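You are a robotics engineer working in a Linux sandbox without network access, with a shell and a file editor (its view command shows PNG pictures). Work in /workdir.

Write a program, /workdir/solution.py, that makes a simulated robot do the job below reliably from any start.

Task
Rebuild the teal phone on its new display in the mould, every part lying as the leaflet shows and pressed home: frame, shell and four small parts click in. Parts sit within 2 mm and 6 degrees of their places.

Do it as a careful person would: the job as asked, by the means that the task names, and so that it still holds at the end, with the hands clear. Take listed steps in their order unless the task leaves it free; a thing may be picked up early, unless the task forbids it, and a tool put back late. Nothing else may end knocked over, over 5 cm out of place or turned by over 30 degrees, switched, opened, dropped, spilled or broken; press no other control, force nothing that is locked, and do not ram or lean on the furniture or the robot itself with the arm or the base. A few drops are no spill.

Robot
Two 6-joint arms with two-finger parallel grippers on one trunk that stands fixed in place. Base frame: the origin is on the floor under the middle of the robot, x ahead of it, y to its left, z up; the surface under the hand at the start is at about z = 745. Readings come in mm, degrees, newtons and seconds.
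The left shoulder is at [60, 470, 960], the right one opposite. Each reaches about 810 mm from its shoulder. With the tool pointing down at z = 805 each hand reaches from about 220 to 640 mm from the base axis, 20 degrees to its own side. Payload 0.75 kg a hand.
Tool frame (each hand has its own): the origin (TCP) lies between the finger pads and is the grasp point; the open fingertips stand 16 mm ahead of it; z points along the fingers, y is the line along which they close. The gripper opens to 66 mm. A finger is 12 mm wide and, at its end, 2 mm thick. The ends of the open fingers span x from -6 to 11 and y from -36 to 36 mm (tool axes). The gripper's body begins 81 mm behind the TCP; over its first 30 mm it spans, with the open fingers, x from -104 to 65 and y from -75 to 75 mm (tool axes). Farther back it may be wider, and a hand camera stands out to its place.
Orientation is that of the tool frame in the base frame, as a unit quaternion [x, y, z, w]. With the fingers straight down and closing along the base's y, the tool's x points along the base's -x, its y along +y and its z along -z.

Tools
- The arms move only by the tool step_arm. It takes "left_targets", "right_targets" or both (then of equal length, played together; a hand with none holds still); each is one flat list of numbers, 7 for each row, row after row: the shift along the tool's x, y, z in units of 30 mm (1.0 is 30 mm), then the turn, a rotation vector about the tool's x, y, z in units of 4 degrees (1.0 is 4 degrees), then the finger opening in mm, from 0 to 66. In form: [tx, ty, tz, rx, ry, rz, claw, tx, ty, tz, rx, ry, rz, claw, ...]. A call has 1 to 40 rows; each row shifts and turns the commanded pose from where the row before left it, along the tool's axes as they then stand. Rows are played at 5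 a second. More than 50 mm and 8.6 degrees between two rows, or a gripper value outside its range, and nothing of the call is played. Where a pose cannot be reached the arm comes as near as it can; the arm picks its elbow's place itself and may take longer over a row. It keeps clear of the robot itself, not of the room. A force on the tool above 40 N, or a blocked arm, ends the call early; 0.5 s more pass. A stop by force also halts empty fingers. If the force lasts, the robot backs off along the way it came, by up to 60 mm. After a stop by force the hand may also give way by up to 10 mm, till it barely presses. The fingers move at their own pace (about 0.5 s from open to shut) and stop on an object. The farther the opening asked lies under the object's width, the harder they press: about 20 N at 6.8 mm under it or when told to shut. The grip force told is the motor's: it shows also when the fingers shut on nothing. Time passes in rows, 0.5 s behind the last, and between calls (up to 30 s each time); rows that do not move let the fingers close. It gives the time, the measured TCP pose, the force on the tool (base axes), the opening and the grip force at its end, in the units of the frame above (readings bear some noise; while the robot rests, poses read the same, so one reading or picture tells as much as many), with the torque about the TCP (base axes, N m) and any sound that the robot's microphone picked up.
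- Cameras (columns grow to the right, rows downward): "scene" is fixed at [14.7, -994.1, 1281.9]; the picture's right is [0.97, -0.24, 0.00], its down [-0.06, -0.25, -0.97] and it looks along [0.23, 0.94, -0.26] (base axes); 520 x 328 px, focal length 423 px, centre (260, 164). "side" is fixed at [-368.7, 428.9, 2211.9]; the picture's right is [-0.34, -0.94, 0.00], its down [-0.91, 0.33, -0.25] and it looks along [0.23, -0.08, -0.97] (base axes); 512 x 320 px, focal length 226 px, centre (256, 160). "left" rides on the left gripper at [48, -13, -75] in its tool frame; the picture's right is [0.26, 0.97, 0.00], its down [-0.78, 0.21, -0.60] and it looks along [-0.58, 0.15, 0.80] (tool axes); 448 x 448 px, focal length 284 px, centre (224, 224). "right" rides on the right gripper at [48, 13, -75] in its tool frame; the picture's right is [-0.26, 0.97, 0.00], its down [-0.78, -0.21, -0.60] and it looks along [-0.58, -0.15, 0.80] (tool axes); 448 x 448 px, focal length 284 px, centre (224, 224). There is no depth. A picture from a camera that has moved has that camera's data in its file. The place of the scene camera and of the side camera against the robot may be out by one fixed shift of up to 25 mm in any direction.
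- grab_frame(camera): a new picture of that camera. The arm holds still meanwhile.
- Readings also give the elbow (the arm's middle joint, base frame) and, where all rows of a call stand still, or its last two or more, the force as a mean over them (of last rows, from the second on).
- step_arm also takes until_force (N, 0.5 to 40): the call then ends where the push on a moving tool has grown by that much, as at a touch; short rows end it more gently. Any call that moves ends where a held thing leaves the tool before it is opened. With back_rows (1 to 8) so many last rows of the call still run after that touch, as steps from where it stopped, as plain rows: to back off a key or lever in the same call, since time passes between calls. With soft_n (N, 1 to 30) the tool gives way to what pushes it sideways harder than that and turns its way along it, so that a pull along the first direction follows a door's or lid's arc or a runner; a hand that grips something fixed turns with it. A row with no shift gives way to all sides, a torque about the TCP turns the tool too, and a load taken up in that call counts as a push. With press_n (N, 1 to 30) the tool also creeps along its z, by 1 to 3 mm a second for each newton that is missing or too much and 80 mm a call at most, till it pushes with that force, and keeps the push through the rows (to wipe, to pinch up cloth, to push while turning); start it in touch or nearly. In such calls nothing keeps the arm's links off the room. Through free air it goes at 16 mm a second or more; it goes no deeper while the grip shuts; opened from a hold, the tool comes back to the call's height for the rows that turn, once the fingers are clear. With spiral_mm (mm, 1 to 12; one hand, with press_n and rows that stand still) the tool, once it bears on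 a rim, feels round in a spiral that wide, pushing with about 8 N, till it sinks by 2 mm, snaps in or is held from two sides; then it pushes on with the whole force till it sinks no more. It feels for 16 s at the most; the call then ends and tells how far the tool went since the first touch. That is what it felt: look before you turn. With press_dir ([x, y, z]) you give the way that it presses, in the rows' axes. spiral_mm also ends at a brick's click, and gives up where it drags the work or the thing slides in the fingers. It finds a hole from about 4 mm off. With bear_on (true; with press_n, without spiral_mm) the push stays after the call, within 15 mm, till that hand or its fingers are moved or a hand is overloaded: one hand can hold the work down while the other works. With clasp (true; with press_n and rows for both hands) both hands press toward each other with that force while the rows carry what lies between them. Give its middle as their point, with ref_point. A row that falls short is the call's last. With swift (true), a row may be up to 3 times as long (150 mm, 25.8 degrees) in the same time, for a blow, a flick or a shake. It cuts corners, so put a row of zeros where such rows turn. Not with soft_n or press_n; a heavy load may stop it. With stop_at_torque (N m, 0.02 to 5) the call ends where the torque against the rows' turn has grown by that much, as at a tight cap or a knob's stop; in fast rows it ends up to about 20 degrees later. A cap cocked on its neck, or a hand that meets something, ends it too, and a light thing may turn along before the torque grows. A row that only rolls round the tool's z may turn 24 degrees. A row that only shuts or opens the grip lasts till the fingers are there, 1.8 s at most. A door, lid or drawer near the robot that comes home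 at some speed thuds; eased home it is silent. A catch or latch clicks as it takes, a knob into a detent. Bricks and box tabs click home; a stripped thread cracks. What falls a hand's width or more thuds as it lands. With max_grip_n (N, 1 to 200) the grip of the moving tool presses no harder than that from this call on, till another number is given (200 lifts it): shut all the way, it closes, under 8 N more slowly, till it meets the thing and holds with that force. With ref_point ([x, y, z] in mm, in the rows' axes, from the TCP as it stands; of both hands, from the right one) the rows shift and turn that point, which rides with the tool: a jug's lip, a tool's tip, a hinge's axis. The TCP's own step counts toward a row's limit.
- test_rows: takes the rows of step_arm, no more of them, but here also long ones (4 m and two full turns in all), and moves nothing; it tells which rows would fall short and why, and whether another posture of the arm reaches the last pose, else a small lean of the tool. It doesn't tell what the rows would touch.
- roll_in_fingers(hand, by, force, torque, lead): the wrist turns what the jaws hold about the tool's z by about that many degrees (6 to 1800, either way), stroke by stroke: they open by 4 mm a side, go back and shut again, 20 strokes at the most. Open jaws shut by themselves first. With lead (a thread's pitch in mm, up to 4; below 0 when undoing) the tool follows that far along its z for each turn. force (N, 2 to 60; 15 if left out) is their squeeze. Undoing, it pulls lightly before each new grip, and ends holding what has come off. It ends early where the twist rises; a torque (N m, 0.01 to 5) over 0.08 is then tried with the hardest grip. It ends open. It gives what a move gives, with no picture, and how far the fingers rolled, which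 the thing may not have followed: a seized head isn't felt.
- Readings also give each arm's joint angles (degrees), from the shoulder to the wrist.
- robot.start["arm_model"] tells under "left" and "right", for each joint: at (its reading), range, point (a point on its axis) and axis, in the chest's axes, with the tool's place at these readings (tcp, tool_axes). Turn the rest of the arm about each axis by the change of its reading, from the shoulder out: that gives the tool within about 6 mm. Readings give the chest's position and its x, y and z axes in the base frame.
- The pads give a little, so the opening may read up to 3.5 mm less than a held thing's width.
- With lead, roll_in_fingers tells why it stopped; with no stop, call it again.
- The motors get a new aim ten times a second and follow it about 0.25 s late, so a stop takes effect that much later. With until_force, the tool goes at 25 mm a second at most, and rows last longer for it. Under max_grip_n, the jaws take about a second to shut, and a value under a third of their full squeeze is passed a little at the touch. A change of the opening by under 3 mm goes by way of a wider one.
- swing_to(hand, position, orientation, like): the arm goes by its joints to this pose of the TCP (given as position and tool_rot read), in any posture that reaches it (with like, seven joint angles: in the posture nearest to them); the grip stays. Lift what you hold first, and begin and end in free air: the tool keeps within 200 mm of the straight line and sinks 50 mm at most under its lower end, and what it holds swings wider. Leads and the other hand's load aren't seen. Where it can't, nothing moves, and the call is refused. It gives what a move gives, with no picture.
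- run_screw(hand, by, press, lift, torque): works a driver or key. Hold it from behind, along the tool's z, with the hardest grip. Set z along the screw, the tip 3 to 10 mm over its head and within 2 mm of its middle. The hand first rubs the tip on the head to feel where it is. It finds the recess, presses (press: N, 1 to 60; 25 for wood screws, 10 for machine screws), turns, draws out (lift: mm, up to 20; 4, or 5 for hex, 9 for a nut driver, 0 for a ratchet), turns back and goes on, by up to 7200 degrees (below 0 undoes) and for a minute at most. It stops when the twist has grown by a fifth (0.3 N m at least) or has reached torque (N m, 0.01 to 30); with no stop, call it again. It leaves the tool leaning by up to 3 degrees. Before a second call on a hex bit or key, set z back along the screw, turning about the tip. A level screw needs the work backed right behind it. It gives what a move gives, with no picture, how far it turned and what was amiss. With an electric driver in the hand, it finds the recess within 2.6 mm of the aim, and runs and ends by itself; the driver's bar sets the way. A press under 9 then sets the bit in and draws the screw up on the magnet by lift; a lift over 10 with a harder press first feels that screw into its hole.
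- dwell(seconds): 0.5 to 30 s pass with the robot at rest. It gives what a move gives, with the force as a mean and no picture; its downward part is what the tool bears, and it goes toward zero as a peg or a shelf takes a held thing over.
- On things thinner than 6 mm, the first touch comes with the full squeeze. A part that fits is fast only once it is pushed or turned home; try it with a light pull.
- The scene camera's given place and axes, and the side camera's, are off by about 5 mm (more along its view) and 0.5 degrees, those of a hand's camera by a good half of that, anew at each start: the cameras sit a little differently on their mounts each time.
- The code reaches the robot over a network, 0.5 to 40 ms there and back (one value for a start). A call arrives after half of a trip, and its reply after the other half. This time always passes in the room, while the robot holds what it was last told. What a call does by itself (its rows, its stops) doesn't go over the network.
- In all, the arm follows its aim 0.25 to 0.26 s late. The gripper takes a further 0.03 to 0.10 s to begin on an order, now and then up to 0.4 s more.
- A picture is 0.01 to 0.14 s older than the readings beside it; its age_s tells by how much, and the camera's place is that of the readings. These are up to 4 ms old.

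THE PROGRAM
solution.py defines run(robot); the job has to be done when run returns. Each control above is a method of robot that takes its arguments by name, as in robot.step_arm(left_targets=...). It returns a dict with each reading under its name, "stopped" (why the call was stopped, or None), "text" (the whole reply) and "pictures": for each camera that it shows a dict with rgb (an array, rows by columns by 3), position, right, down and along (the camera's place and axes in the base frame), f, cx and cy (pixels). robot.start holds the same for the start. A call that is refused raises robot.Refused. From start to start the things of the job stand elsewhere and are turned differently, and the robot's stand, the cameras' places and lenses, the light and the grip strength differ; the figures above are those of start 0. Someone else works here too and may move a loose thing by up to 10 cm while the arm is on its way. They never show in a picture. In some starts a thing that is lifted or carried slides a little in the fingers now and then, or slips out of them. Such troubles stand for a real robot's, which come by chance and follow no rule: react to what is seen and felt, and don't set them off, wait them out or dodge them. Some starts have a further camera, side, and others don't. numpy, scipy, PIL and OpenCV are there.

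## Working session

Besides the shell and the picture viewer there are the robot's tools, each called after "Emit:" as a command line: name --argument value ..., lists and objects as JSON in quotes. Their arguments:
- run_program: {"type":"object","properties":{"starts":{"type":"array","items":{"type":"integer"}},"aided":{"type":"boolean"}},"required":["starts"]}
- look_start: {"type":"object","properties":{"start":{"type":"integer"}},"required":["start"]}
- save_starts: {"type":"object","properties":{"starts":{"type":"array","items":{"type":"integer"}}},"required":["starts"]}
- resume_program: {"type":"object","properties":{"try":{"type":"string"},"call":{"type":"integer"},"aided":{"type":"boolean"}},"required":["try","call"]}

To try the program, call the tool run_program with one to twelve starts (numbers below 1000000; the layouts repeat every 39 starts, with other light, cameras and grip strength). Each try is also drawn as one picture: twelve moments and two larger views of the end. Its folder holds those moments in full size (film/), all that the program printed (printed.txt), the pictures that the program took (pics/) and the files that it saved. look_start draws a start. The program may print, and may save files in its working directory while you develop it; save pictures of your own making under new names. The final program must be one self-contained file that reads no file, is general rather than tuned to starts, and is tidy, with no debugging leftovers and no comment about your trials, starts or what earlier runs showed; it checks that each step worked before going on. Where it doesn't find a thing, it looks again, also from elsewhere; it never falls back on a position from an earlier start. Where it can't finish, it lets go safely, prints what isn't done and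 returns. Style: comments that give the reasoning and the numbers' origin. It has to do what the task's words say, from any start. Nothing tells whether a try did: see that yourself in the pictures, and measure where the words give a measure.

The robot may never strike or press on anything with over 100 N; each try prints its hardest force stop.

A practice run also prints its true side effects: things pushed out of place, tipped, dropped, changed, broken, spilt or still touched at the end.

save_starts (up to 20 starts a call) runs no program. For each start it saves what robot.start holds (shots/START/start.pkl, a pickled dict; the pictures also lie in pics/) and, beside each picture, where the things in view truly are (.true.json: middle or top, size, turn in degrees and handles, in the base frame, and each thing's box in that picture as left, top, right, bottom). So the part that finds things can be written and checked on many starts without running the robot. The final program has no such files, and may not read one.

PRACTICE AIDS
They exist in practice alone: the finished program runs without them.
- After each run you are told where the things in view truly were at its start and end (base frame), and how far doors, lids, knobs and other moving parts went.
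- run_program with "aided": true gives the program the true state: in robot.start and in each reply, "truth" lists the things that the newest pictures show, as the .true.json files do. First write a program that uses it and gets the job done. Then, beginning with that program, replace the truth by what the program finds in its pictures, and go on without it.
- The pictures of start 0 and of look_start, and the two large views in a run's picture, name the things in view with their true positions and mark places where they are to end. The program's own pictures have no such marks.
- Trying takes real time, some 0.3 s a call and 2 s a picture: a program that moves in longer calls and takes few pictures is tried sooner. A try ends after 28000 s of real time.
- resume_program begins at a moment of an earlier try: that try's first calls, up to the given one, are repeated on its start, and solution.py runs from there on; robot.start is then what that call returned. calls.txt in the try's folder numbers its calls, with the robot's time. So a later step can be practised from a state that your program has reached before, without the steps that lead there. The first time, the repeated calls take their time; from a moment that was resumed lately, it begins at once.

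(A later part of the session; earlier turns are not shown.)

```bash
cd /workdir && cat src/a_base.py src/c_model.py src/d_things.py src/e_vision.py
```

```text
import cv2
import numpy as np
from scipy.spatial.transform import Rotation

# ---------------------------------------------------------------- poses (4x4 matrices, mm and degrees)


def turn(vector):
    return Rotation.from_rotvec(vector, degrees=True).as_matrix()


def turn_of(matrix):
    return Rotation.from_matrix(matrix[:3, :3]).as_rotvec(degrees=True)


def pose(position=(0, 0, 0), axes=np.eye(3)):
    out = np.eye(4)
    out[:3, :3], out[:3, 3] = axes, position
    return out


def flat(x=0, y=0, z=0, yaw=0):
    return pose((x, y, z), turn((0, 0, yaw)))


def inv(p):
    return pose(-p[:3, :3].T @ p[:3, 3], p[:3, :3].T)


def carry(p, points):
    return np.asarray(points, float) @ p[:3, :3].T + p[:3, 3]


def twist(p):
    """A small pose as six numbers: shift and rotation vector."""
    return np.r_[p[:3, 3], turn_of(p)]


def untwist(six):
    return pose(six[:3], turn(six[3:]))


def yaw_of(p):
    return np.degrees(np.arctan2(p[1, 0], p[0, 0]))


def wrap(angle, period=360):
    return (angle + period / 2) % period - period / 2


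norm = np.linalg.norm

# ---------------------------------------------------------------- shapes


def outline(x, y, length, width, radius, spacing=None):
    """Points round a rounded rectangle, anticlockwise, with their outward normals.

    Without spacing these are the polygon's corners; with it, evenly spread samples of its edge."""
    radius = min(radius, length / 2, width / 2)
    half = np.array([length / 2 - radius, width / 2 - radius])
    corners = half * np.array([[1, 1], [-1, 1], [-1, -1], [1, -1], [1, 1]])
    points, normals = [], []
    for k in range(4):
        if spacing:
            arc = round(radius * np.pi / 2 / spacing + 0.2)
            side = round(norm(corners[k + 1] - corners[k]) / spacing)
            angles = k + (np.arange(arc) + 0.5) / max(arc, 1)
            steps = (np.arange(side) + 1) / (side + 1)
        else:
            angles, steps = k + np.linspace(0, 1, 6 if radius else 1), []
        for angle, step in [(a, 0) for a in angles] + [(k + 1, s) for s in steps]:
            normal = np.array([np.cos(angle * np.pi / 2), np.sin(angle * np.pi / 2)])
            points.append(corners[k] + step * (corners[k + 1] - corners[k]) + radius * normal)
            normals.append(normal)
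    return np.reshape(points, (-1, 2)) + (x, y), np.reshape(normals, (-1, 2))


def lifted(points, z):
    return np.c_[points, np.full(len(points), float(z))]


class Slab:
    """An upright block with a rounded-rectangle plan; with wall it is a rim round a pocket.

    edges names the edges that are crisp enough to measure on: t(op), f(oot), i(nner top), j (inner foot)."""

    def __init__(self, x, y, length, width, radius, z0, z1, top, side=None, wall=0, edges='t'):
        self.plan, self.z0, self.z1, self.wall, self.edges = (x, y, length, width, radius), z0, z1, wall, edges
        self.top, self.side = top, side or tuple(0.55 * c for c in top)
        inner = (x, y, length - 2 * wall, width - 2 * wall, max(radius - wall, 0.01 * radius))
        outer = outline(*self.plan)[0]
        self.lids, self.flanks = [lifted(outer, z1)], []
        rings = [outer]
        if wall:
            hole = outline(*inner)[0]
            rings.append(hole[::-1])
            self.lids = [lifted([outer[k - 1], outer[k], hole[k], hole[k - 1]], z1) for k in range(len(outer))]
        if z1 > z0:
            self.flanks = [np.r_[lifted([r[k - 1], r[k]], z0), lifted([r[k], r[k - 1]], z1)]
                           for r in rings for k in range(len(r))]
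        spacing = np.clip((length + width) / 30, 1.2, 3)
        samples = [np.zeros((0, 7))]
        for kind in edges:
            points, normals = outline(*(inner if kind in 'ij' else self.plan), spacing)
            normals = -normals if kind in 'ij' else normals
            foot = kind in 'fj'
            samples.append(np.c_[lifted(points, z0 if foot else z1), lifted(normals, 0), np.full(len(points), foot)])
        self.samples = np.concatenate(samples)

GREEN, BLUE, BEIGE = (66, 115, 64), (88, 120, 150), (170, 163, 145)
METAL, GREY, DARK, BLACK = (175, 175, 170), (135, 138, 146), (58, 58, 62), (25, 25, 25)
RED, ORANGE, YELLOW, GOLD, TEAL = (135, 48, 42), (175, 105, 55), (200, 160, 45), (175, 140, 55), (42, 105, 118)
BOARD, NAVY, PALE, IVORY = (48, 95, 58), (45, 52, 115), (170, 174, 182), (200, 195, 175)


def mark(x, y, length, width, z, colour, radius=0, edges='t'):
    return Slab(x, y, length, width, radius, z, z, colour, edges=edges)


def disc(x, y, diameter, z, colour, edges='t'):
    return mark(x, y, diameter, diameter, z, colour, diameter / 2, edges)


SHAPES = dict(
    display=[Slab(0, 0, 128, 59, 7, 0, 1.6, BLACK, BLACK, edges='tf'), mark(0, 0, 126, 57, 1.8, METAL, 6),
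             mark(5.6, -4, 72, 8, 2, ORANGE), mark(50.6, 1, 18, 38, 2, (215, 140, 95)),
             mark(-33.4, -4, 6, 10, 2.2, YELLOW), mark(51, 10, 9, 12, 2.3, (70, 120, 170))],
    frame=[Slab(0, 0, 128, 59, 7, 0, 1.8, BLACK, BLACK, edges='tf'), mark(0, 0, 120, 52, 1.2, GREY, 1),
           mark(8.2, 0, 55.6, 52, 1.2, PALE, edges=''), mark(48, 0, 24, 52, 1.2, DARK),
           mark(-34.7, -9, 12.2, 13.2, 1.2, ORANGE), mark(-33.6, 18.3, 5.2, 5.4, 1.2, (160, 142, 40)),
           mark(9, 10.4, 35, 5.4, 1.2, (200, 204, 208)), mark(9, -10.4, 35, 5.4, 1.2, (200, 204, 208)),
           Slab(0, 0, 125, 56, 5.5, 1.8, 3.5, BLACK, BLACK, wall=1.5, edges='i')],
    shell=[Slab(0, 0, 128, 59, 7, 0, 6, TEAL, edges='tf'), disc(-39.2, 0, 4, 6, IVORY), disc(-39.6, 14, 13.4, 6.2, DARK)],
    vib=[Slab(0, 0, 8.8, 8.8, 4.4, 0, 3.6, METAL), disc(0, 0, 6.4, 3.8, (45, 85, 160))],
    ear=[Slab(0, 0, 7, 14, 0, 0, 3.8, METAL), mark(0, 0, 4, 11, 4, (140, 38, 35))],
    selfie=[Slab(0, 0, 8, 8, 0, 0, 3.4, (45, 45, 45), edges='tf'), disc(0, 0, 3, 4.8, (25, 32, 70))],
    jack=[Slab(0, 0, 14, 7, 0, 0, 4, IVORY, (150, 150, 135), edges='tf'), mark(5, 0, 2.4, 6, 4, DARK)],
    cam=[Slab(0, 0, 11, 11, 0, 0, 3, GOLD, edges='tf'), Slab(0, 0, 8, 8, 4, 3, 4, (50, 50, 52), BLACK, edges='tf')],
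    shield=[Slab(0, 0, 17, 25, 0, 0, 2, METAL), mark(0, 0, 12, 20, 2.1, ORANGE)],
    speaker=[Slab(0, 0, 19, 13, 0, 0, 3.8, (45, 45, 45), edges='tf'), mark(0, 0, 13, 9, 4, METAL)],
    glass=[Slab(0, 0, 13, 13, 6.5, 0, 2.8, METAL), disc(0, 0, 10.8, 3, BLACK)],
    main=[Slab(0, 0, 28, 50, 0, 0, 1, BOARD, edges='tf'), disc(10, 21, 5, 1, (205, 180, 110)), disc(10, -21, 5, 1, (205, 180, 110)),
          disc(10, 21, 2.4, 1, DARK, ''), disc(10, -21, 2.4, 1, DARK, ''),
          Slab(-5, 14, 13.4, 13.4, 0, 1, 2.2, (140, 145, 120), wall=0.9, edges='ti'),
          Slab(10.4, 0, 3.4, 12, 0, 1, 2, DARK), Slab(-2.8, -9, 14.4, 22.4, 0, 1, 2.1, METAL),
          mark(-2.8, -3.6, 12, 9, 2.3, DARK), mark(-2.8, -14.4, 12, 9, 2.3, DARK)],
    charge=[Slab(0, 0, 20, 22, 0, 0, 1, NAVY, edges='tf'), disc(-5.8, 7, 5, 1, (190, 165, 105)), disc(-5.8, -7, 5, 1, (190, 165, 105)),
            disc(-5.8, 7, 2.6, 1, DARK, ''), disc(-5.8, -7, 2.6, 1, DARK, ''), Slab(0.5, 6.5, 3, 3, 0, 1, 2, GOLD),
            Slab(6.6, -2, 6.6, 8, 0, 1, 3.8, METAL)],
    batt=[Slab(0, 0, 53, 43, 0, 0, 4.8, (50, 50, 50), edges='tf'), mark(-23, 0, 7, 41.4, 4.8, YELLOW)],
    modules=[Slab(0, 0, 206, 204, 6, 0, 3, BLUE, edges='tf')],
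    panels=[Slab(0, 0, 150, 262, 6, 0, 3, BEIGE, edges='tf')],
    mould=[Slab(0, 0, 176, 106, 6, 0, 8, METAL, (60, 85, 55), edges='t'), Slab(0, 0, 116, 44, 0, 8, 18, RED, (35, 18, 15), edges='t')],
)
# ---------------------------------------------------------------- seeing

FINE = 4  # shapes are drawn this many times finer than the picture


class View:
    """One picture with its camera's pose, and what the shapes would look like in it."""

    def __init__(self, picture, camera=None):
        self.image = np.sqrt(picture['rgb'].astype(np.float32) + 12)  # evens out shadow and glare
        self.focal, self.centre = picture['f'], np.array([picture['cx'], picture['cy']]) - 0.5
        axes = np.array([picture['right'], picture['down'], picture['along']]).T
        self.told = pose(picture['position'], Rotation.from_matrix(axes).as_matrix())
        self.camera = self.told if camera is None else camera
        self.size = np.array(self.image.shape[1::-1])
        self.hidden = np.zeros(self.image.shape[:2], np.uint8)

    def pixels(self, points):
        """Pixel positions of points given in the camera's frame."""
        return points[..., :2] / np.maximum(points[..., 2:], 1) * self.focal + self.centre

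    def project(self, points):
        return self.pixels(carry(inv(self.camera), points))

    def is_clear(self, pixels, margin=0):
        """Whether these pixels lie in the picture and not behind the fingers."""
        inside = np.all((pixels >= margin) & (pixels <= self.size - 1 - margin), -1)
        u, v = np.moveaxis(np.clip(np.rint(pixels), 0, self.size - 1).astype(int), -1, 0)
        return inside & (self.hidden[v, u] == 0)

    def draw(self, bodies, ground=GREEN, window=None):
        """Paint (shape, pose) pairs in order. Gives the colours, and which slab shows at each fine pixel."""
        low, high = window if window is not None else (np.zeros(2, int), self.size)
        shape = tuple((high - low)[::-1] * FINE)
        colours, owner = np.empty(shape + (3,), np.uint8), np.zeros(shape, np.int16)
        colours[:] = ground
        number = 0
        for slabs, place in bodies:
            to_camera = inv(self.camera) @ place
            for slab in slabs:
                number += 1
                for faces, colour in ((slab.flanks, slab.side), (slab.lids, slab.top)):
                    if not len(faces):
                        continue
                    faces = carry(to_camera, faces)
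                    fine = (self.pixels(faces) - low + 0.5) * FINE - 0.5
                    after = np.roll(fine, -1, 1)
                    facing = (fine[..., 0] * after[..., 1] - fine[..., 1] * after[..., 0]).sum(1) < 0
                    shown = (fine.max(1) > 0).all(1) & (fine.min(1) < shape[::-1]).all(1)
                    for polygon in np.rint(fine[facing & shown & (faces[..., 2].min(1) > 15)] * 16).astype(np.int32):
                        cv2.fillConvexPoly(colours, polygon, colour, shift=4)
                        cv2.fillConvexPoly(owner, polygon, number, shift=4)
        small = cv2.resize(colours, tuple(high - low), interpolation=cv2.INTER_AREA).astype(np.float32)
        return np.sqrt(cv2.GaussianBlur(small, (0, 0), 0.7) + 12), owner


def cross_sections(image, pixels, normals, offsets):
    """The image's colours along each normal, averaged over three lines side by side."""
    along = normals[:, ::-1] * (1, -1)
    lines = pixels[:, None] + normals[:, None] * offsets[:, None]
    return sum(cv2.remap(image, (lines + k * along[:, None]).astype(np.float32), None, cv2.INTER_LINEAR,
                         borderMode=cv2.BORDER_REPLICATE) for k in (-1, 0, 1)) / 3


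class Edges:
    """Points on the shapes' visible edges, each with how well the picture matches at shifts across it."""

    def __init__(self, view, bodies, wanted, reach, ground=GREEN):
        rows, number = [np.zeros((0, 9))], 0
        for index, (slabs, place) in enumerate(bodies):
            for slab in slabs:
                number += 1
                if index in wanted:
                    s = slab.samples
                    rows.append(np.c_[carry(place, s[:, :3]), s[:, 3:6] @ place[:3, :3].T, s[:, 6],
                                      np.tile((number, index), (len(s), 1))])
        rows = np.concatenate(rows)
        self.total = len(rows)
        points = carry(inv(view.camera), rows[:, :3])
        outward = rows[:, 3:6] @ view.camera[:3, :3]
        up = np.array([place[:3, 2] for _, place in bodies])[rows[:, 8].astype(int)] @ view.camera[:3, :3]
        pixels = view.pixels(points)
        normals = (view.pixels(points + np.cross(up, outward) * 0.1) - pixels)[:, ::-1] * (-1, 1)
        normals /= norm(normals, axis=1, keepdims=True) + 1e-9
        keep = (points[:, 2] > 20) & ((rows[:, 6] == 0) | ((outward * points).sum(1) < 0))
        for offset in (-2.5, 0, 2.5):
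            keep &= view.is_clear(pixels + offset * normals, 1)
        self.shifts = np.arange(-reach, reach + 0.25, 0.5)
        self.scores = np.zeros((0, len(self.shifts)))
        if keep.any():
            low = np.maximum(pixels[keep].min(0).astype(int) - 8, 0)
            drawn, owner = view.draw(bodies, ground, (low, np.minimum(pixels[keep].max(0).astype(int) + 9, view.size)))
            u, v = np.rint((pixels[keep] - low + 0.5) * FINE - 0.5).astype(int).T
            model = cross_sections(drawn, pixels[keep] - low, normals[keep], np.arange(-6, 7) / 2)
            model -= model.mean(1, keepdims=True)
            contrast = norm(model, axis=(1, 2))
            # An edge counts if nothing drawn later covers it and it stands out from what lies behind.
            shows = (cv2.dilate(owner, np.ones((5, 5)))[v, u] == rows[keep, 7]) & (contrast > 2)
            keep[keep] = shows
        self.points, self.pixels, self.normals = rows[keep, :3], pixels[keep], normals[keep]
        self.slab, self.body, self.rows = rows[keep, 7].astype(int), rows[keep, 8].astype(int), rows[keep]
        if keep.any():
            model, contrast = model[shows], contrast[shows, None]
            seen = cross_sections(view.image, self.pixels, self.normals, np.arange(-reach - 3, reach + 3.25, 0.5))
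            seen = np.lib.stride_tricks.sliding_window_view(seen, 13, axis=1)
            seen = seen - seen.mean(3, keepdims=True)
            # Normalised correlation, damped where the picture is much fainter than the model.
            spread = np.sqrt((seen ** 2).sum((2, 3)) + 0.5 + (0.2 * contrast) ** 2)
            self.scores = np.einsum('nsck,nkc->ns', seen, model) / contrast / spread

    def match(self, expected, width):
        """For each point the best matching shift near the expected one, and a weight for it."""
        s = self.scores
        peaks = (s[:, 1:-1] >= s[:, :-2]) & (s[:, 1:-1] >= s[:, 2:])
        merit = np.clip(s[:, 1:-1] - 0.4, 0, 1) ** 2 * peaks
        best = np.argmax(merit / (1 + ((self.shifts[1:-1] - expected[:, None]) / width) ** 2), 1)
        left, top, right = (s[np.arange(len(s)), best + k] for k in range(3))
        found = self.shifts[best + 1] + 0.25 * (right - left) / np.maximum(2 * top - left - right, 1e-6)
        found += 0.5 / FINE  # filled polygons come out half a fine pixel too large
        weight = merit[np.arange(len(s)), best] / 0.25 / (1 + ((found - expected) / width) ** 2) ** 2
        return np.where(weight > 0, found, expected), np.minimum(weight, 1)

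    def slopes(self, view, pivot):
        """How far each point moves across its edge as its body shifts and turns in the pivot's frame."""
        to_camera = inv(view.camera) @ pivot
        local = carry(inv(pivot), self.points)
        points = carry(to_camera, local)
        pull = np.c_[self.normals, -(self.normals * points[:, :2]).sum(1) / points[:, 2]] * view.focal / points[:, 2:]
        pull = pull @ to_camera[:3, :3]
        return np.c_[pull, np.cross(local, pull) * np.pi / 180]


def align(view, bodies, wanted, pivot, leeway, reaches, ground=GREEN):
    """Find the motion of the wanted bodies, as one, that brings their edges onto the picture's.

    leeway: how far they may plausibly shift along and turn about the pivot's axes. reaches: pixels
    searched in each pass. Gives the motion, the share of the edge points that agree with it, their
    number, and the doubt that is left on the six freedoms."""
    prior = np.diag(1 / np.square(leeway))
    motion, share, count, doubt = np.eye(4), 0.0, 0, np.array(leeway, float)
    for reach in reaches:
        moved = [(slabs, motion @ place if k in wanted else place) for k, (slabs, place) in enumerate(bodies)]
        edges = Edges(view, moved, wanted, reach, ground)
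        if len(edges.points) < 4:
            return motion, 0.0, 0, doubt
        slopes, so_far, step = edges.slopes(view, motion @ pivot), twist(inv(pivot) @ motion @ pivot), np.zeros(6)
        for width in np.geomspace(reach, 0.7, 8):
            found, weight = edges.match(slopes @ step, width)
            weighted = slopes.T * weight / max(0.6, width / 2) ** 2  # edges are good to about 0.6 px
            information = weighted @ slopes + prior
            step = np.linalg.solve(information, weighted @ found - prior @ so_far)
        motion = motion @ pivot @ untwist(step) @ inv(pivot)
        agree = weight > 0.15
        share, count, doubt = agree.mean(), agree.sum(), np.sqrt(np.diag(np.linalg.inv(information)))
    return motion, share, count, doubt


def from_above(view, plane, half, scale):
    """The picture laid onto a plane: a square map of this half width (mm) at scale mm a pixel."""
    ticks = np.arange(-round(half / scale), round(half / scale) + 1) * scale
    grid = np.stack(np.meshgrid(ticks, -ticks) + (np.zeros((len(ticks),) * 2),), -1)
    points = carry(inv(view.camera) @ plane, grid)
    pixels = view.pixels(points)
    coarser = scale * view.focal / norm(plane[:3, 3] - view.camera[:3, 3])
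    image = cv2.GaussianBlur(view.image, (0, 0), coarser / 2) if coarser > 1.2 else view.image
    return cv2.remap(image, pixels.astype(np.float32), None, cv2.INTER_LINEAR), \
        view.is_clear(pixels) & (points[..., 2] > 20)


def search(view, bodies, centre, height, size, half, yaws, scale, ground=GREEN):
    """Slide and turn a drawing of the bodies (posed about their own origin) over the picture.

    They are sought within half of centre, their main face lying height above it; size is the radius
    that the drawing covers. Gives the best pose and its correlation."""
    plane = flat(*centre[:2], centre[2] + height)
    seen, clear = from_above(view, plane, half + size, scale)
    backdrop = np.sqrt(np.array(ground, np.float32) + 12)
    seen = (seen - backdrop) * clear[..., None]
    n = 2 * round(size / scale) + 1
    above = View(dict(rgb=np.zeros((n, n, 3)), f=1e5 / scale, cx=n / 2, cy=n / 2, position=(0, 0, 1e5),
                      right=(1, 0, 0), down=(0, -1, 0), along=(0, 0, -1)))
    drawing = above.draw(bodies, ground)[0] - backdrop
    best = (-1, None)
    for yaw in yaws:
        turned = cv2.warpAffine(drawing, cv2.getRotationMatrix2D(((n - 1) / 2,) * 2, float(yaw), 1), (n, n))
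        turned -= turned.mean((0, 1))
        region = cv2.dilate((np.abs(turned - turned[0, 0]).sum(2) > 0.3).astype(np.float32), np.ones((9, 9)))
        score = masked_correlation(seen, clear.astype(np.float32), turned, region)
        row, column = np.unravel_index(np.argmax(score), score.shape)
        if score[row, column] > best[0]:
            middle = (len(score) - 1) / 2
            best = score[row, column], flat(centre[0] + (column - middle) * scale,
                                            centre[1] - (row - middle) * scale, centre[2], yaw)
    return best[1], best[0]


def masked_correlation(seen, clear, drawing, region):
    """Normalised correlation over the pixels that are both in the drawing's region and in clear view."""
    def slide(a, b):
        return cv2.matchTemplate(np.ascontiguousarray(a, np.float32), np.ascontiguousarray(b, np.float32), cv2.TM_CCORR)

    drawing = drawing * region[..., None]
    count = slide(clear, region) + 1
    product, seen_power = slide(seen, drawing), slide((seen ** 2).sum(2), region)
    drawn_power = slide(clear, (drawing ** 2).sum(2))
    for k in range(3):
        seen_sum, drawn_sum = slide(seen[..., k], region), slide(clear, drawing[..., k])
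        product -= seen_sum * drawn_sum / count
        seen_power -= seen_sum ** 2 / count
        drawn_power -= drawn_sum ** 2 / count
    drawn_power = np.maximum(drawn_power, 0) + 1
    score = product / np.sqrt((np.maximum(seen_power, 0) + 0.1 * drawn_power) * drawn_power)
    return score * np.minimum(count / region.sum() / 0.7, 1)  # mostly hidden matches count less
```

```bash
cd /workdir && cat kin.py arm0.py e3.py dev.py lm.py
```

```text
import numpy as np, pickle, time
from scipy.spatial.transform import Rotation as Ro
DOWN=np.array([[-1,0,0],[0,1,0],[0,0,-1.]])
def rot(ax,d): return Ro.from_rotvec(np.radians(d)*np.eye(3)['xyz'.index(ax)]).as_matrix()
def rv(R): return np.degrees(Ro.from_matrix(R).as_rotvec())
def ex(v): return Ro.from_rotvec(np.radians(v)).as_matrix()
SG={'left':-1,'right':1}
SH={'left':np.array([60,470,960.]),'right':np.array([60,-470,960.])}
UP=np.array([59.55,0,300.]);FORE=300.;HAND=199.7
def fk(h,q):
    s=SG[h]
    R=rot('z',s*q[0])@rot('y',q[1]); p=SH[h]+R@UP
    R=R@rot('y',q[2]); p=p+R[:,2]*FORE
    R=R@rot('z',s*q[3])@rot('y',q[4])@rot('z',s*q[5])
    return p+R[:,2]*HAND,R
def ik(h,p,R):
    s=SG[h]; w=p-R[:,2]*HAND-SH[h]
    a=np.degrees(np.arctan2(w[1],w[0])); r=np.hypot(w[0],w[1]); d=np.linalg.norm(w); L=np.linalg.norm(UP); o=np.degrees(np.arctan2(UP[0],UP[2]))
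    c=(d*d-L*L-FORE**2)/(2*L*FORE)
    if c>1: return None
    e=np.arccos(c); b=np.degrees(np.arctan2(r,w[2])-np.arctan2(FORE*np.sin(e),L+FORE*np.cos(e)))
    q2=b-o;q3=np.degrees(e)+o
    M=(rot('z',a)@rot('y',q2+q3)).T@R
    e=Ro.from_matrix(M).as_euler('ZYZ',degrees=True)
    return np.array([s*a,q2,q3,s*e[0],e[1],s*e[2]])
LO=np.array([-175,-104,2,-175,-105,-175]);HI=np.array([175,70,178,175,126,175])
def ok(h,p,R,m=3):
    q=ik(h,np.array(p,float),R)
    return q is not None and np.all(q>LO+m) and np.all(q<HI-m) and q[2]>22
def jac(h,q):
    p,R=fk(h,q);J=np.zeros((6,6))
    for j in range(6):
        d=q.copy();d[j]+=1e-3;P,Q=fk(h,d);J[:3,j]=(P-p)/1e-3;J[3:,j]=rv(Q@R.T)/1e-3
    return J
def fineq(h,o):
    q=np.delete(o[h+'_joint angles'],2);p,R=fk(h,q);J=jac(h,q)
    r=np.r_[np.array(o[h+'_position'])-p,rv(Ro.from_quat(o[h+'_tool_rot']).as_matrix()@R.T)]
    W=np.r_[[1/.05]*3,[1/.04]*3]
    return q+np.linalg.lstsq(np.vstack([J*W[:,None],np.eye(6)/.03]),np.r_[r*W,np.zeros(6)],rcond=None)[0]
CAMP={'left':np.array([48,-13,-75.]),'right':np.array([48,13,-75.])}
CAMR={'left':np.array([[0.2566,0.9665,0],[-0.7755,0.2060,-0.5968],[-0.5768,0.1531,0.8024]]).T,'right':np.array([[-0.2566,0.9665,0],[-0.7755,-0.2060,-0.5968],[-0.5768,-0.1531,0.8024]]).T}
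LOG=[]
class Arm:
    def __init__(s,robot,h):
        s.r=robot;s.h=h;s.upd(robot.start);s.cp=s.p.copy();s.cR=s.R.copy();s.op=66
    def upd(s,o):
        s.o=o;s.p=np.array(o[s.h+'_position']);s.R=Ro.from_quat(o[s.h+'_tool_rot']).as_matrix();s.q=np.delete(o[s.h+'_joint angles'],2);s.F=np.array(o[s.h+'_contact_force'])
    def rows(s,p,R,step=40):
        v=Ro.from_matrix(s.cR.T@R).as_rotvec()
        n=int(max(1,np.ceil(np.linalg.norm(p-s.cp)/step),np.ceil(np.degrees(np.linalg.norm(v))/8)))
        rows=[];Rc=s.cR
        for i in range(n):
            rows+=list(Rc.T@(p-s.cp)/n/30)+list(np.degrees(v)/n/4)+[s.op];Rc=Rc@Ro.from_rotvec(v/n).as_matrix()
            if not ok(s.h,s.cp+(p-s.cp)*(i+1)/n,Rc,0): return None
        return rows
    def go(s,p,R=None,op=None,step=40,hold=0,say=False,**k):
        p=np.array(p,float)
        if R is None:R=s.cR
        if op is not None:s.op=op
        rows=s.rows(p,R,step)
        if rows is None: print('unreachable',s.h,p.round());return None
        rows+=[0,0,0,0,0,0,s.op]*hold
        o=s.r.step_arm(**{s.h+'_targets':[float(x) for x in rows]},**k);s.upd(o);s.cp=p;s.cR=R
        LOG.append(dict(h=s.h,cp=p,cR=R,k=k,o={a:b for a,b in o.items() if a!='pictures'}))
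        if say or o['stopped']:print('go',s.h,p.round(1),'err',np.round(s.p-p,1),np.round(rv(s.R@R.T),1),s.F,o['stopped'],o['t'])
        return o
    def pic(s,tag):
        o=s.r.grab_frame(camera=s.h);c=o['pictures'][s.h]
        LOG.append(dict(tag=tag,h=s.h,pic=c,p=s.p,R=s.R,q=s.q,op=s.o[s.h+'_opening'],truth=o.get('truth')))
        return c
    def aim(s,P,R,dist,u=224,v=95):
        d=np.array([(u-224)/284.3,(v-224)/284.3,1]);d/=np.linalg.norm(d)
        return np.array(P)-R@(CAMP[s.h]+CAMR[s.h]@d*dist)
    def look(s,tag,P,R,dist,u=224,v=95,zmin=792):
        p=s.aim(P,R,dist,u,v)
        while p[2]<zmin: dist+=3;p=s.aim(P,R,dist,u,v)
        if not ok(s.h,p,R): print('no',tag,p.round());return
        if s.go(p,R,hold=2) is not None: s.pic(tag)
def save(): pickle.dump(LOG,open('log.pkl','wb'))
def swing(A,p,R):
    p=np.array(p,float)
    o=A.r.swing_to(hand=A.h,position=[float(x) for x in p],orientation=[float(x) for x in Ro.from_matrix(R).as_quat()]);A.upd(o);A.cp=p;A.cR=R
PL={'vib':(-78,-78),'ear':(-32,-78),'selfie':(14,-78),'jack':(66,-78),'glass':(80,-22),'speaker':(28,-22),'shield':(-26,-22),'cam':(-78,-22),'main':(-72,56),'charge':(-16,56),'batt':(58,56)}
def run(robot):
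    L=Arm(robot,'left');Rr=Arm(robot,'right')
    T={t['name']:t for t in robot.start['truth']}
    m=T['module rest'];c=np.array(m['centre'])+[0,0,9];Rt=rot('z',m['yaw'])
    swing(L,[300,330,1000],DOWN);L.pic('edge')
    for op in (50,35,20,10,66):
        L.go(L.cp,op=op,hold=4);L.pic(f'fing{op}')
    swing(Rr,[330,-100,1000],DOWN);Rr.pic('edge')
    for op in (50,35,20,10,66):
        Rr.go(Rr.cp,op=op,hold=4);Rr.pic(f'fing{op}')
    Rr.go([330,-60,900],rot('z',150)@rot('y',10)@DOWN);Rr.pic('edge')
    for yaw,lean,v in ((15,0,100),(105,0,100),(-75,0,100),(195,8,120),(50,-25,170)):
        R=rot('z',yaw)@rot('y',lean)@DOWN
        Rr.go([420,-200,900],rot('z',60)@DOWN);Rr.go([420,-200,900],R)
        Rr.look(f'tray_{yaw}',c,R,240,v=110)
        for n,xy in PL.items():
            Rr.look(f'{n}_{yaw}',c+Rt@[xy[0],xy[1],0],R,100,v=v,zmin=808)
    Rr.go([420,-200,900])
    save()
import pickle,json,sys,time,glob,os
for f in ['a_base','c_model','d_things','e_vision']: exec(open(f'/workdir/src/{f}.py').read())
PL={'vib':(-78,-78),'ear':(-32,-78),'selfie':(14,-78),'jack':(66,-78),'glass':(80,-22),'speaker':(28,-22),'shield':(-26,-22),'cam':(-78,-22),'main':(-72,56),'charge':(-16,56),'batt':(58,56)}
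PP={'display':(0,-90),'frame':(0,0),'shell':(0,90)}
def group(n):
    if n=='mould': return [(SHAPES[n],np.eye(4))]
    return [(SHAPES[n],np.eye(4))]+[(SHAPES[k],flat(*xy,13)) for k,xy in (PL if n=='modules' else PP).items()]
def rough_hide(v,h):
    P=np.array([[[0,135],[140,128],[140,168],[10,448],[0,448]],[[312,172],[292,204],[335,448],[448,448],[448,240]]])
    if h=='right':P[...,0]=447-P[...,0]
    cv2.fillPoly(v.hidden,[P[0]],1);cv2.fillPoly(v.hidden,[P[1]],1);v.hidden=cv2.dilate(v.hidden,np.ones((9,9)))
def rgb(im): return np.clip(im**2-12,0,255).astype(np.uint8)[...,::-1].copy()
def overlay(v,bodies,wanted=None,sc=2,ground=GREEN):
    im=cv2.resize(rgb(v.image),None,fx=sc,fy=sc,interpolation=cv2.INTER_CUBIC)
    e=Edges(v,bodies,range(len(bodies)) if wanted is None else wanted,2,ground)
    if len(e.points):
        f,w=e.match(np.zeros(len(e.points)),.7)
        for p,k in zip(e.pixels,w):
            cv2.circle(im,tuple(np.rint(((p+.5)*sc-.5)*16).astype(int)),12,(0,255,0) if k>.15 else (0,0,255),-1,cv2.LINE_AA,4)
    return im
def mont(ims,cols,out='/workdir/v/a.png'):
    h=max(i.shape[0] for i in ims);w=max(i.shape[1] for i in ims)
    M=np.zeros(((len(ims)+cols-1)//cols*h,cols*w,3),np.uint8)
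    for k,i in enumerate(ims):
        r,c=divmod(k,cols);M[r*h:r*h+i.shape[0],c*w:c*w+i.shape[1]]=i
    cv2.imwrite(out,M)
def label(im,t): cv2.putText(im,t,(3,13),0,.45,(0,255,255),1);return im
np.set_printoptions(suppress=True,precision=2,linewidth=160)
import sys,cv2,numpy as np,pickle,re
# usage: lm.py run regex scale cols [crop x0 y0 x1 y1]
L=pickle.load(open(f'runs/{sys.argv[1]}/log.pkl','rb'));sc=float(sys.argv[3]);cols=int(sys.argv[4])
cr=[int(x) for x in sys.argv[5:9]] or [0,0,448,448]
E=[(i,e) for i,e in enumerate(L) if 'pic' in e and re.search(sys.argv[2],e['tag']+'@'+e['h']+'#'+str(i))]
ims=[cv2.resize(e['pic']['rgb'][cr[1]:cr[3],cr[0]:cr[2],::-1],None,fx=sc,fy=sc,interpolation=cv2.INTER_CUBIC if sc>1 else cv2.INTER_AREA) for i,e in E]
h,w=ims[0].shape[:2];rows=(len(ims)+cols-1)//cols
M=np.zeros((rows*h,cols*w,3),np.uint8)
for k,i in enumerate(ims):
    r,c=divmod(k,cols); M[r*h:r*h+h,c*w:c*w+w]=i
    cv2.putText(M,f"{E[k][0]} {E[k][1]['tag']}",(c*w+3,r*h+12),0,0.45,(0,255,255),1)
cv2.imwrite('v/a.png',M)
```

View /workdir/start0/pics/000_scene.png

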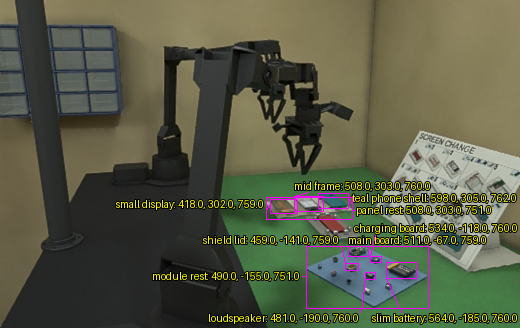

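View /workdir/start0/pics/000_side.png

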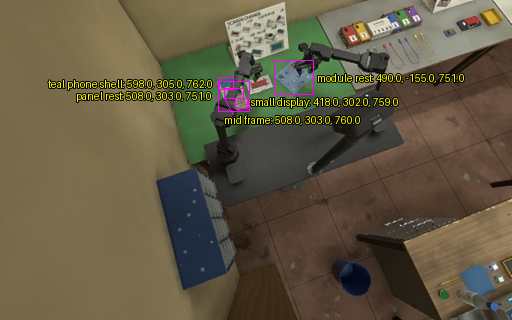

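```bash
cd /workdir && cat ba.py reg.py ortho.py o2.py o3.py; ls shots/0 shots/0/pics; cat shots/0/pics/*scene*.true.json | head -c 5000
```

```text
from dev import *
import scipy.sparse as sp, scipy.sparse.linalg as sl
FIX={'modules':'LW','panels':'LW','mould':'LW'}
def ba(REG,groups,names,its=(4,3,2,2),FIX=FIX,hide=lambda v,r:rough_hide(v,r['h'])):
  for reach in its:
    keys={};I=[];J=[];V=[];B=[];n=0;pri={}
    def col(k,s):
        pri[k]=s;return keys.setdefault(k,len(keys))
    shares=[]
    for ri,r in enumerate(REG):
        G=groups(r);v=View(r['pic'],r['cam']);hide(v,r)
        bodies=[(SHAPES[k],p) for k,p in G];al=range(len(G))
        piv=r['cam']@flat(0,0,100)
        m,sh,c,d=align(v,bodies,al,piv,[3,3,3,2,2,2],[reach+3,reach]);v.camera=r['cam']=inv(m)@v.camera;r['share']=sh;shares.append(sh)
        if sh<.55:continue
        e=Edges(v,bodies,al,reach);f,w=e.match(np.zeros(len(e.points)),reach/3)
        w=np.sqrt(w)/.4;rows=n+np.arange(len(f));n+=len(f);B.append(f*w)
        def add(rw,c,val):I.append(rw);J.append(np.full(len(rw),c));V.append(val)
        S=e.slopes(v,piv)
        for k in range(6):add(rows,col(('c',ri,k),3),S[:,k]*w)
        num=0
        for k,p in G:
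            S=e.slopes(v,p)[:,:3]*w[:,None]
            for si,s in enumerate(SHAPES[k]):
                num+=1;q=e.slab==num
                if not q.any() or k not in names:continue
                nl=e.rows[q,3:6]@p[:3,:3];pl=carry(inv(p),e.points[q]);g=(S[q]*nl).sum(1);foot=e.rows[q,6]>0
                inner=((pl[:,:2]-s.plan[:2])*nl[:,:2]).sum(1)<0;sg=np.where(inner,-1,1)
                fx=FIX.get(k,'') if si==0 else ''
                if si>0:
                    add(rows[q],col((k,si,'x'),1),S[q,0]);add(rows[q],col((k,si,'y'),1),S[q,1])
                if s.plan[4]*2==s.plan[2]: add(rows[q],col((k,si,'D'),1),g*.5*sg)
                else:
                    if 'L' not in fx:add(rows[q],col((k,si,'L'),1),g*.5*sg*abs(nl[:,0]))
                    if 'W' not in fx:add(rows[q],col((k,si,'W'),1),g*.5*sg*abs(nl[:,1]))
                    if s.plan[4]:add(rows[q],col((k,si,'r'),1),g*sg*(1-abs(nl[:,0])-abs(nl[:,1])))
                if s.wall:add(rows[q],col((k,si,'w'),.5),g*inner)
                add(rows[q],col((k,'z',s.z1),1),S[q,2]*~foot)
                if s.z0:add(rows[q],col((k,'z',s.z0),1),S[q,2]*foot)
    A=sp.csr_matrix((np.concatenate(V),(np.concatenate(I),np.concatenate(J))),shape=(n,len(keys)))
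    H=(A.T@A).toarray()+np.diag([1/pri[k]**2 for k in keys]);x=np.linalg.solve(H,A.T@np.concatenate(B));sd=np.sqrt(np.diag(np.linalg.inv(H)))
    g=lambda *k:x[keys[k]] if k in keys else 0
    for k in names:
        new=[]
        for si,s in enumerate(SHAPES[k]):
            X,Y,L,W,R=s.plan
            if (k,si,'D') in keys:L=W=L+g(k,si,'D');R=L/2
            new.append(Slab(X+g(k,si,'x'),Y+g(k,si,'y'),L+g(k,si,'L'),W+g(k,si,'W'),max(R+g(k,si,'r'),0),s.z0+g(k,'z',s.z0),s.z1+g(k,'z',s.z1),s.top,s.side,s.wall+g(k,si,'w'),s.edges))
        SHAPES[k]=new
    print('share',np.mean(shares).round(3),np.min(shares).round(2),n,flush=True)
  for k in names:
    print(k,' | '.join(' '.join(f'{a:.2f}' for a in s.plan)+f' z {s.z0:.2f} {s.z1:.2f}'+(f' w{s.wall:.2f}' if s.wall else '') for s in SHAPES[k] if s.edges))
def groups(r):
    n=r['n']
    if n=='mould':return [(n,np.eye(4))]
    return [(n,np.eye(4))]+[(k,flat(*xy,13)) for k,xy in (PL if n=='modules' else PP).items()]
if __name__=='__main__':
    REG=pickle.load(open('reg.pkl','rb'))
    for r in REG:
        if r['n']!='modules' and r['share']<.62 or r['i']==55 and r['n']=='panels':
            tip=inv(r['P'])@pose(r['p']);r['cam']=tip@untwist([-2,0,4,-.3,0,2.8] if r['n']=='panels' else [0,0,0,0,0,2.4])@inv(tip)@inv(r['P'])@View(r['pic']).told
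    ba(REG,groups,list(SHAPES),its=(5,4,3,2,2))
    pickle.dump(REG,open('reg2.pkl','wb'))
# register all close pictures to their station; save camera poses in the station frame
from dev import *
ST={'009_start29':{'modules':flat(477,-110,745,-76)},'009_start37':{'modules':flat(458,-126,745,-78)},'005_start12':{'panels':flat(475,368,745,-68),'mould':flat(510,105,745,-90)}}
out=[];ims=[]
for run,S in ST.items():
    L=pickle.load(open(f'runs/{run}/log.pkl','rb'))
    for i,e in enumerate(L):
        t=e.get('tag','')
        if not t or t[:4] in('fing','edge','leaf'):continue
        if run[:3]=='005':
            if e['h']=='right':continue
            n='mould' if t.startswith('mould') else 'panels'
        else:n='modules'
        v=View(e['pic']);rough_hide(v,e['h']);G=group(n);P=S[n]
        # coarse: shift search on the edges score
        t0=time.time()
        tip=pose(e['p']+e['R'][:,2]*16)
        best=None
        for dx in(-8,0,8):
          for dy in (-8,0,8):
            v.camera=flat(dx,dy)@v.told
            B=[(s,P@p) for s,p in G]
            m,sh,c,d=align(v,B,range(len(B)),tip,[8,8,8,4,4,4],[14,8,4])
            if best is None or c*sh>best[0]:best=(c*sh,inv(m)@v.camera)
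            if sh>.75:break
          if sh>.75:break
        v.camera=best[1]
        m,sh,c,d=align(v,B,range(len(B)),tip,[8,8,8,4,4,4],[4,2]);v.camera=inv(m)@v.camera
        E=inv(tip)@v.camera@inv(v.told)@tip
        print(run[-2:],i,t,f'{sh:.2f}',c,twist(E).round(1),f'{time.time()-t0:.1f}')
        out.append(dict(run=run,i=i,tag=t,n=n,h=e['h'],pic=e['pic'],cam=inv(P)@v.camera,P=P,share=sh,q=e['q'],p=e['p'],R=e['R']))
pickle.dump(out,open('reg.pkl','wb'))
from dev import *
REG=pickle.load(open('reg.pkl','rb'))
def ortho(r,x,y,z,hx,hy,sc):
    v=View(r['pic'],r['cam']);rough_hide(v,r['h'])
    X,Y=np.meshgrid(np.arange(-hx*sc,hx*sc+1)/sc+x,-np.arange(-hy*sc,hy*sc+1)/sc+y)
    px=v.project(np.stack([X,Y,X*0+z],-1))
    im=cv2.remap(r['pic']['rgb'][...,::-1].copy(),px.astype(np.float32),None,cv2.INTER_CUBIC)
    return im,v.is_clear(px)
def ticks(im,hx,hy,sc,st=5,x0=0,y0=0):
    for x in range(int(np.ceil(x0-hx)),int(x0+hx)+1):
        u=int((x-x0+hx)*sc);cv2.line(im,(u,im.shape[0]-(8 if x%st==0 else 3)),(u,im.shape[0]),(0,255,255))
        if x%st==0:cv2.putText(im,str(x),(u-7,im.shape[0]-10),0,.35,(0,255,255))
    for y in range(int(np.ceil(y0-hy)),int(y0+hy)+1):
        u=int((hy-y+y0)*sc);cv2.line(im,(0,u),(8 if y%st==0 else 3,u),(0,255,255))
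        if y%st==0:cv2.putText(im,str(y),(9,u+4),0,.35,(0,255,255))
    for x in range(-100,101,st):
        for y in range(-100,101,st):cv2.circle(im,(int((x-x0+hx)*sc),int((hy-y+y0)*sc)),1,(255,0,255),-1)
    return im
def best(n,x,y,z,hx,hy,k,steep=True):
    c=[]
    for r in REG:
        if r['n']!=n:continue
        d=r['cam'][:3,3]-[x,y,z];v=View(r['pic'],r['cam']);rough_hide(v,r['h'])
        if not v.is_clear(v.project([[x+a*hx*.8,y+b*hy*.8,z] for a in(-1,0,1) for b in(-1,0,1)])).all():continue
        c.append((norm(d)*(norm(d)/d[2])**(2 if steep else -.7),r))
    return [r for _,r in sorted(c,key=lambda a:a[0])[:k]]
if __name__=='__main__':
    ims=[]
    for n,z,h in [('vib',4,8),('ear',4,10),('selfie',4,8),('jack',4,10),('cam',3,9),('glass',3,9),('speaker',4,13),('shield',2,15),('charge',1,14)]:
        x,y=PL[n];sc=150/h
        for r in best('modules',x,y,13+z,h,h,1)+best('modules',x,y,13+z,h,h,2,False):
            d=r['cam'][:3,3]-[x,y,13+z]
            ims.append(label(ticks(ortho(r,x,y,13+z,h,h,sc)[0],h,h,sc),f'{n} z{z} {(d[:2]/d[2]).round(2)}'))
    mont(ims,6)
from ortho import *
def blend(n,x,y,z,hx,hy,sc,pw=14):
    acc=0;W=1e-30
    X,Y=np.meshgrid(np.arange(-hx*sc,hx*sc+1)/sc+x,-np.arange(-hy*sc,hy*sc+1)/sc+y)
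    for r in REG:
        if r['n']!=n or r['share']<.58 or r['i']==55:continue
        im,ok=ortho(r,x,y,z,hx,hy,sc);c=r['cam'][:3,3]
        d=np.sqrt((X-c[0])**2+(Y-c[1])**2+(z-c[2])**2)
        w=ok*(100/d*((c[2]-z)/d)**2)**pw
        acc=acc+im*w[...,None];W=W+w
    return (acc/W[...,None]).astype(np.uint8)
if __name__=='__main__':
  a=ticks(blend('panels',0,0,15,70,34,12),70,34,12)
  b=ticks(blend('modules',-72,56,14,17,28,14),17,28,14)
  c=ticks(blend('modules',58,56,18,30,25,8),30,25,8)
  d=ticks(blend('panels',0,-90,15,70,34,5),70,34,5,10)
  e=ticks(blend('panels',0,90,19,70,36,5),70,36,5,10)
  M=np.zeros((820+790,1700,3),np.uint8)
  for im,(u,v) in ((a,(0,0)),(b,(0,820)),(c,(490,820)),(d,(990,820)),(e,(990,1200))):M[v:v+im.shape[0],u:u+im.shape[1]]=im
  cv2.imwrite('v/a.png',M)
from o2 import *
ims=[]
for r in REG:
    if r['n']=='mould':
        d=r['cam'][:3,3]
        im,ok=ortho(r,0,0,18,95,60,3.1)
        ims.append(label(ticks(im,95,60,3.1,10),f"{r['tag']} {d.round()} {r['share']:.2f}"))
for r in REG:
    if r['tag'] in('frame_o90_-45','frame_0'):
        im,ok=ortho(r,0,80,17,95,60,3.1);ims.append(label(ticks(im,95,60,3.1,10,0,80),f"{r['tag']} {r['cam'][:3,3].round()} {r['share']:.2f}"))
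mont(ims,3)
shots/0:
pics
start.pkl

shots/0/pics:
000_left.json
000_left.png
000_left.true.json
000_right.json
000_right.png
000_right.true.json
000_scene.json
000_scene.png
000_scene.true.json
000_side.json
000_side.png
000_side.true.json
{"time_s": 0.0, "things": [{"name": "small display", "centre": [418.0, 302.0, 759.0], "size": [128.0, 59.0, 2.0], "yaw": -89.0, "tilt": 0, "foot_top_z": [758.0, 760.0], "box": [270, 199, 297, 213]}, {"name": "earpiece", "centre": [405.0, -158.0, 760.0], "size": [7.0, 14.0, 4.0], "yaw": -66.0, "tilt": 0, "foot_top_z": [758.0, 762.0]}, {"name": "selfie camera", "centre": [424.0, -200.0, 760.0], "size": [8.0, 8.0, 5.0], "yaw": -66.0, "tilt": 0, "foot_top_z": [758.0, 763.0]}, {"name": "vibration motor", "centre": [387.0, -116.0, 760.0], "size": [9.0, 9.0, 4.0], "yaw": -66.0, "tilt": 0, "foot_top_z": [758.0, 762.0]}, {"name": "main board", "centre": [511.0, -67.0, 759.0], "size": [28.0, 50.0, 2.0], "yaw": -66.0, "tilt": 0, "foot_top_z": [758.0, 760.0], "box": [348, 246, 368, 256]}, {"name": "charging board", "centre": [534.0, -118.0, 760.0], "size": [20.0, 22.0, 4.0], "yaw": -66.0, "tilt": 0, "foot_top_z": [758.0, 762.0], "box": [370, 256, 381, 262]}, {"name": "headphone jack", "centre": [445.0, -247.0, 760.0], "size": [14.0, 7.0, 4.0], "yaw": -66.0, "tilt": 0, "foot_top_z": [758.0, 762.0]}, {"name": "slim battery", "centre": [564.0, -185.0, 760.0], "size": [53.0, 43.0, 5.0], "yaw": -66.0, "tilt": 0, "foot_top_z": [758.0, 763.0], "box": [386, 262, 416, 278]}, {"name": "mid frame", "centre": [508.0, 303.0, 760.0], "size": [128.0, 59.0, 5.0], "yaw": -89.0, "tilt": 0, "foot_top_z": [758.0, 763.0], "box": [294, 196, 323, 211]}, {"name": "main camera", "centre": [438.0, -93.0, 760.0], "size": [11.0, 11.0, 4.0], "yaw": -66.0, "tilt": 0, "foot_top_z":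 [758.0, 762.0]}, {"name": "shield lid", "centre": [459.0, -141.0, 759.0], "size": [17.0, 25.0, 2.0], "yaw": -66.0, "tilt": 0, "foot_top_z": [758.0, 760.0], "box": [345, 263, 358, 270]}, {"name": "loudspeaker", "centre": [481.0, -190.0, 760.0], "size": [19.0, 13.0, 4.0], "yaw": -66.0, "tilt": 0, "foot_top_z": [758.0, 762.0], "box": [365, 272, 375, 279]}, {"name": "teal phone shell", "centre": [598.0, 305.0, 762.0], "size": [128.0, 59.0, 7.0], "yaw": -89.0, "tilt": 0, "foot_top_z": [758.0, 765.0], "box": [318, 193, 348, 208]}, {"name": "camera glass", "centre": [502.0, -237.0, 759.0], "size": [13.0, 13.0, 3.0], "yaw": -66.0, "tilt": 0, "foot_top_z": [758.0, 761.0]}, {"name": "module rest", "centre": [490.0, -155.0, 751.0], "size": [206.0, 204.0, 13.0], "yaw": -66.0, "tilt": 0, "foot_top_z": [745.0, 758.0], "box": [306, 246, 428, 308]}, {"name": "panel rest", "centre": [508.0, 303.0, 751.0], "size": [150.0, 262.0, 13.0], "yaw": -89.0, "tilt": 0, "foot_top_z": [745.0, 758.0], "box": [266, 197, 352, 219]}]}
```

```bash
cd /workdir && sed -i "s/reg.pkl/reg2.pkl/" ortho.py && python3 o2.py && cp v/a.png v/b.png && python3 lm.py 005_start12 leaf 1.6 2 && python3 - <<'E'
import pickle
L=pickle.load(open('/workdir/runs/005_start12/log.pkl','rb'))
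print([(i,e['tag']) for i,e in enumerate(L) if 'tag' in e])
E
```

```text
[(1, 'fing50'), (3, 'fing50'), (5, 'fing35'), (7, 'fing35'), (9, 'fing20'), (11, 'fing20'), (13, 'fing8'), (15, 'fing8'), (17, 'fing0'), (19, 'fing0'), (21, 'fing66'), (23, 'fing66'), (25, 'disp_all'), (27, 'disp_-40'), (29, 'disp_0'), (31, 'disp_40'), (33, 'frame_all'), (35, 'frame_-40'), (37, 'frame_0'), (39, 'frame_40'), (41, 'shell_all'), (43, 'shell_-40'), (45, 'shell_0'), (47, 'shell_40'), (49, 'frame_o-90_-45'), (51, 'frame_o-90_45'), (53, 'frame_o-45_-45'), (55, 'frame_o-45_45'), (57, 'frame_o45_-45'), (59, 'frame_o45_45'), (61, 'frame_o90_-45'), (63, 'frame_o90_45'), (66, 'mould_all'), (68, 'mould15_55'), (70, 'mould15_0'), (72, 'mould15_-55'), (74, 'mould-45_55'), (76, 'mould-45_0'), (78, 'mould-45_-55'), (80, 'mould-90_55'), (82, 'mould-90_0'), (84, 'mould-90_-55'), (87, 'leaf215_800'), (89, 'leaf140_800'), (91, 'leaf215_870'), (95, 'leaf-80_800'), (98, 'ear'), (100, 'selfie'), (102, 'vib'), (104, 'jack'), (106, 'speaker'), (108, 'glass'), (110, 'ear_o'), (112, 'selfie_o'), (114, 'vib_o'), (116, 'jack_o'), (118, 'cam_o'), (120, 'shield_o'), (122, 'speaker_o'), (124, 'glass_o'), (126, 'main_o'), (128, 'charge_o'), (130, 'batt_o')]
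```

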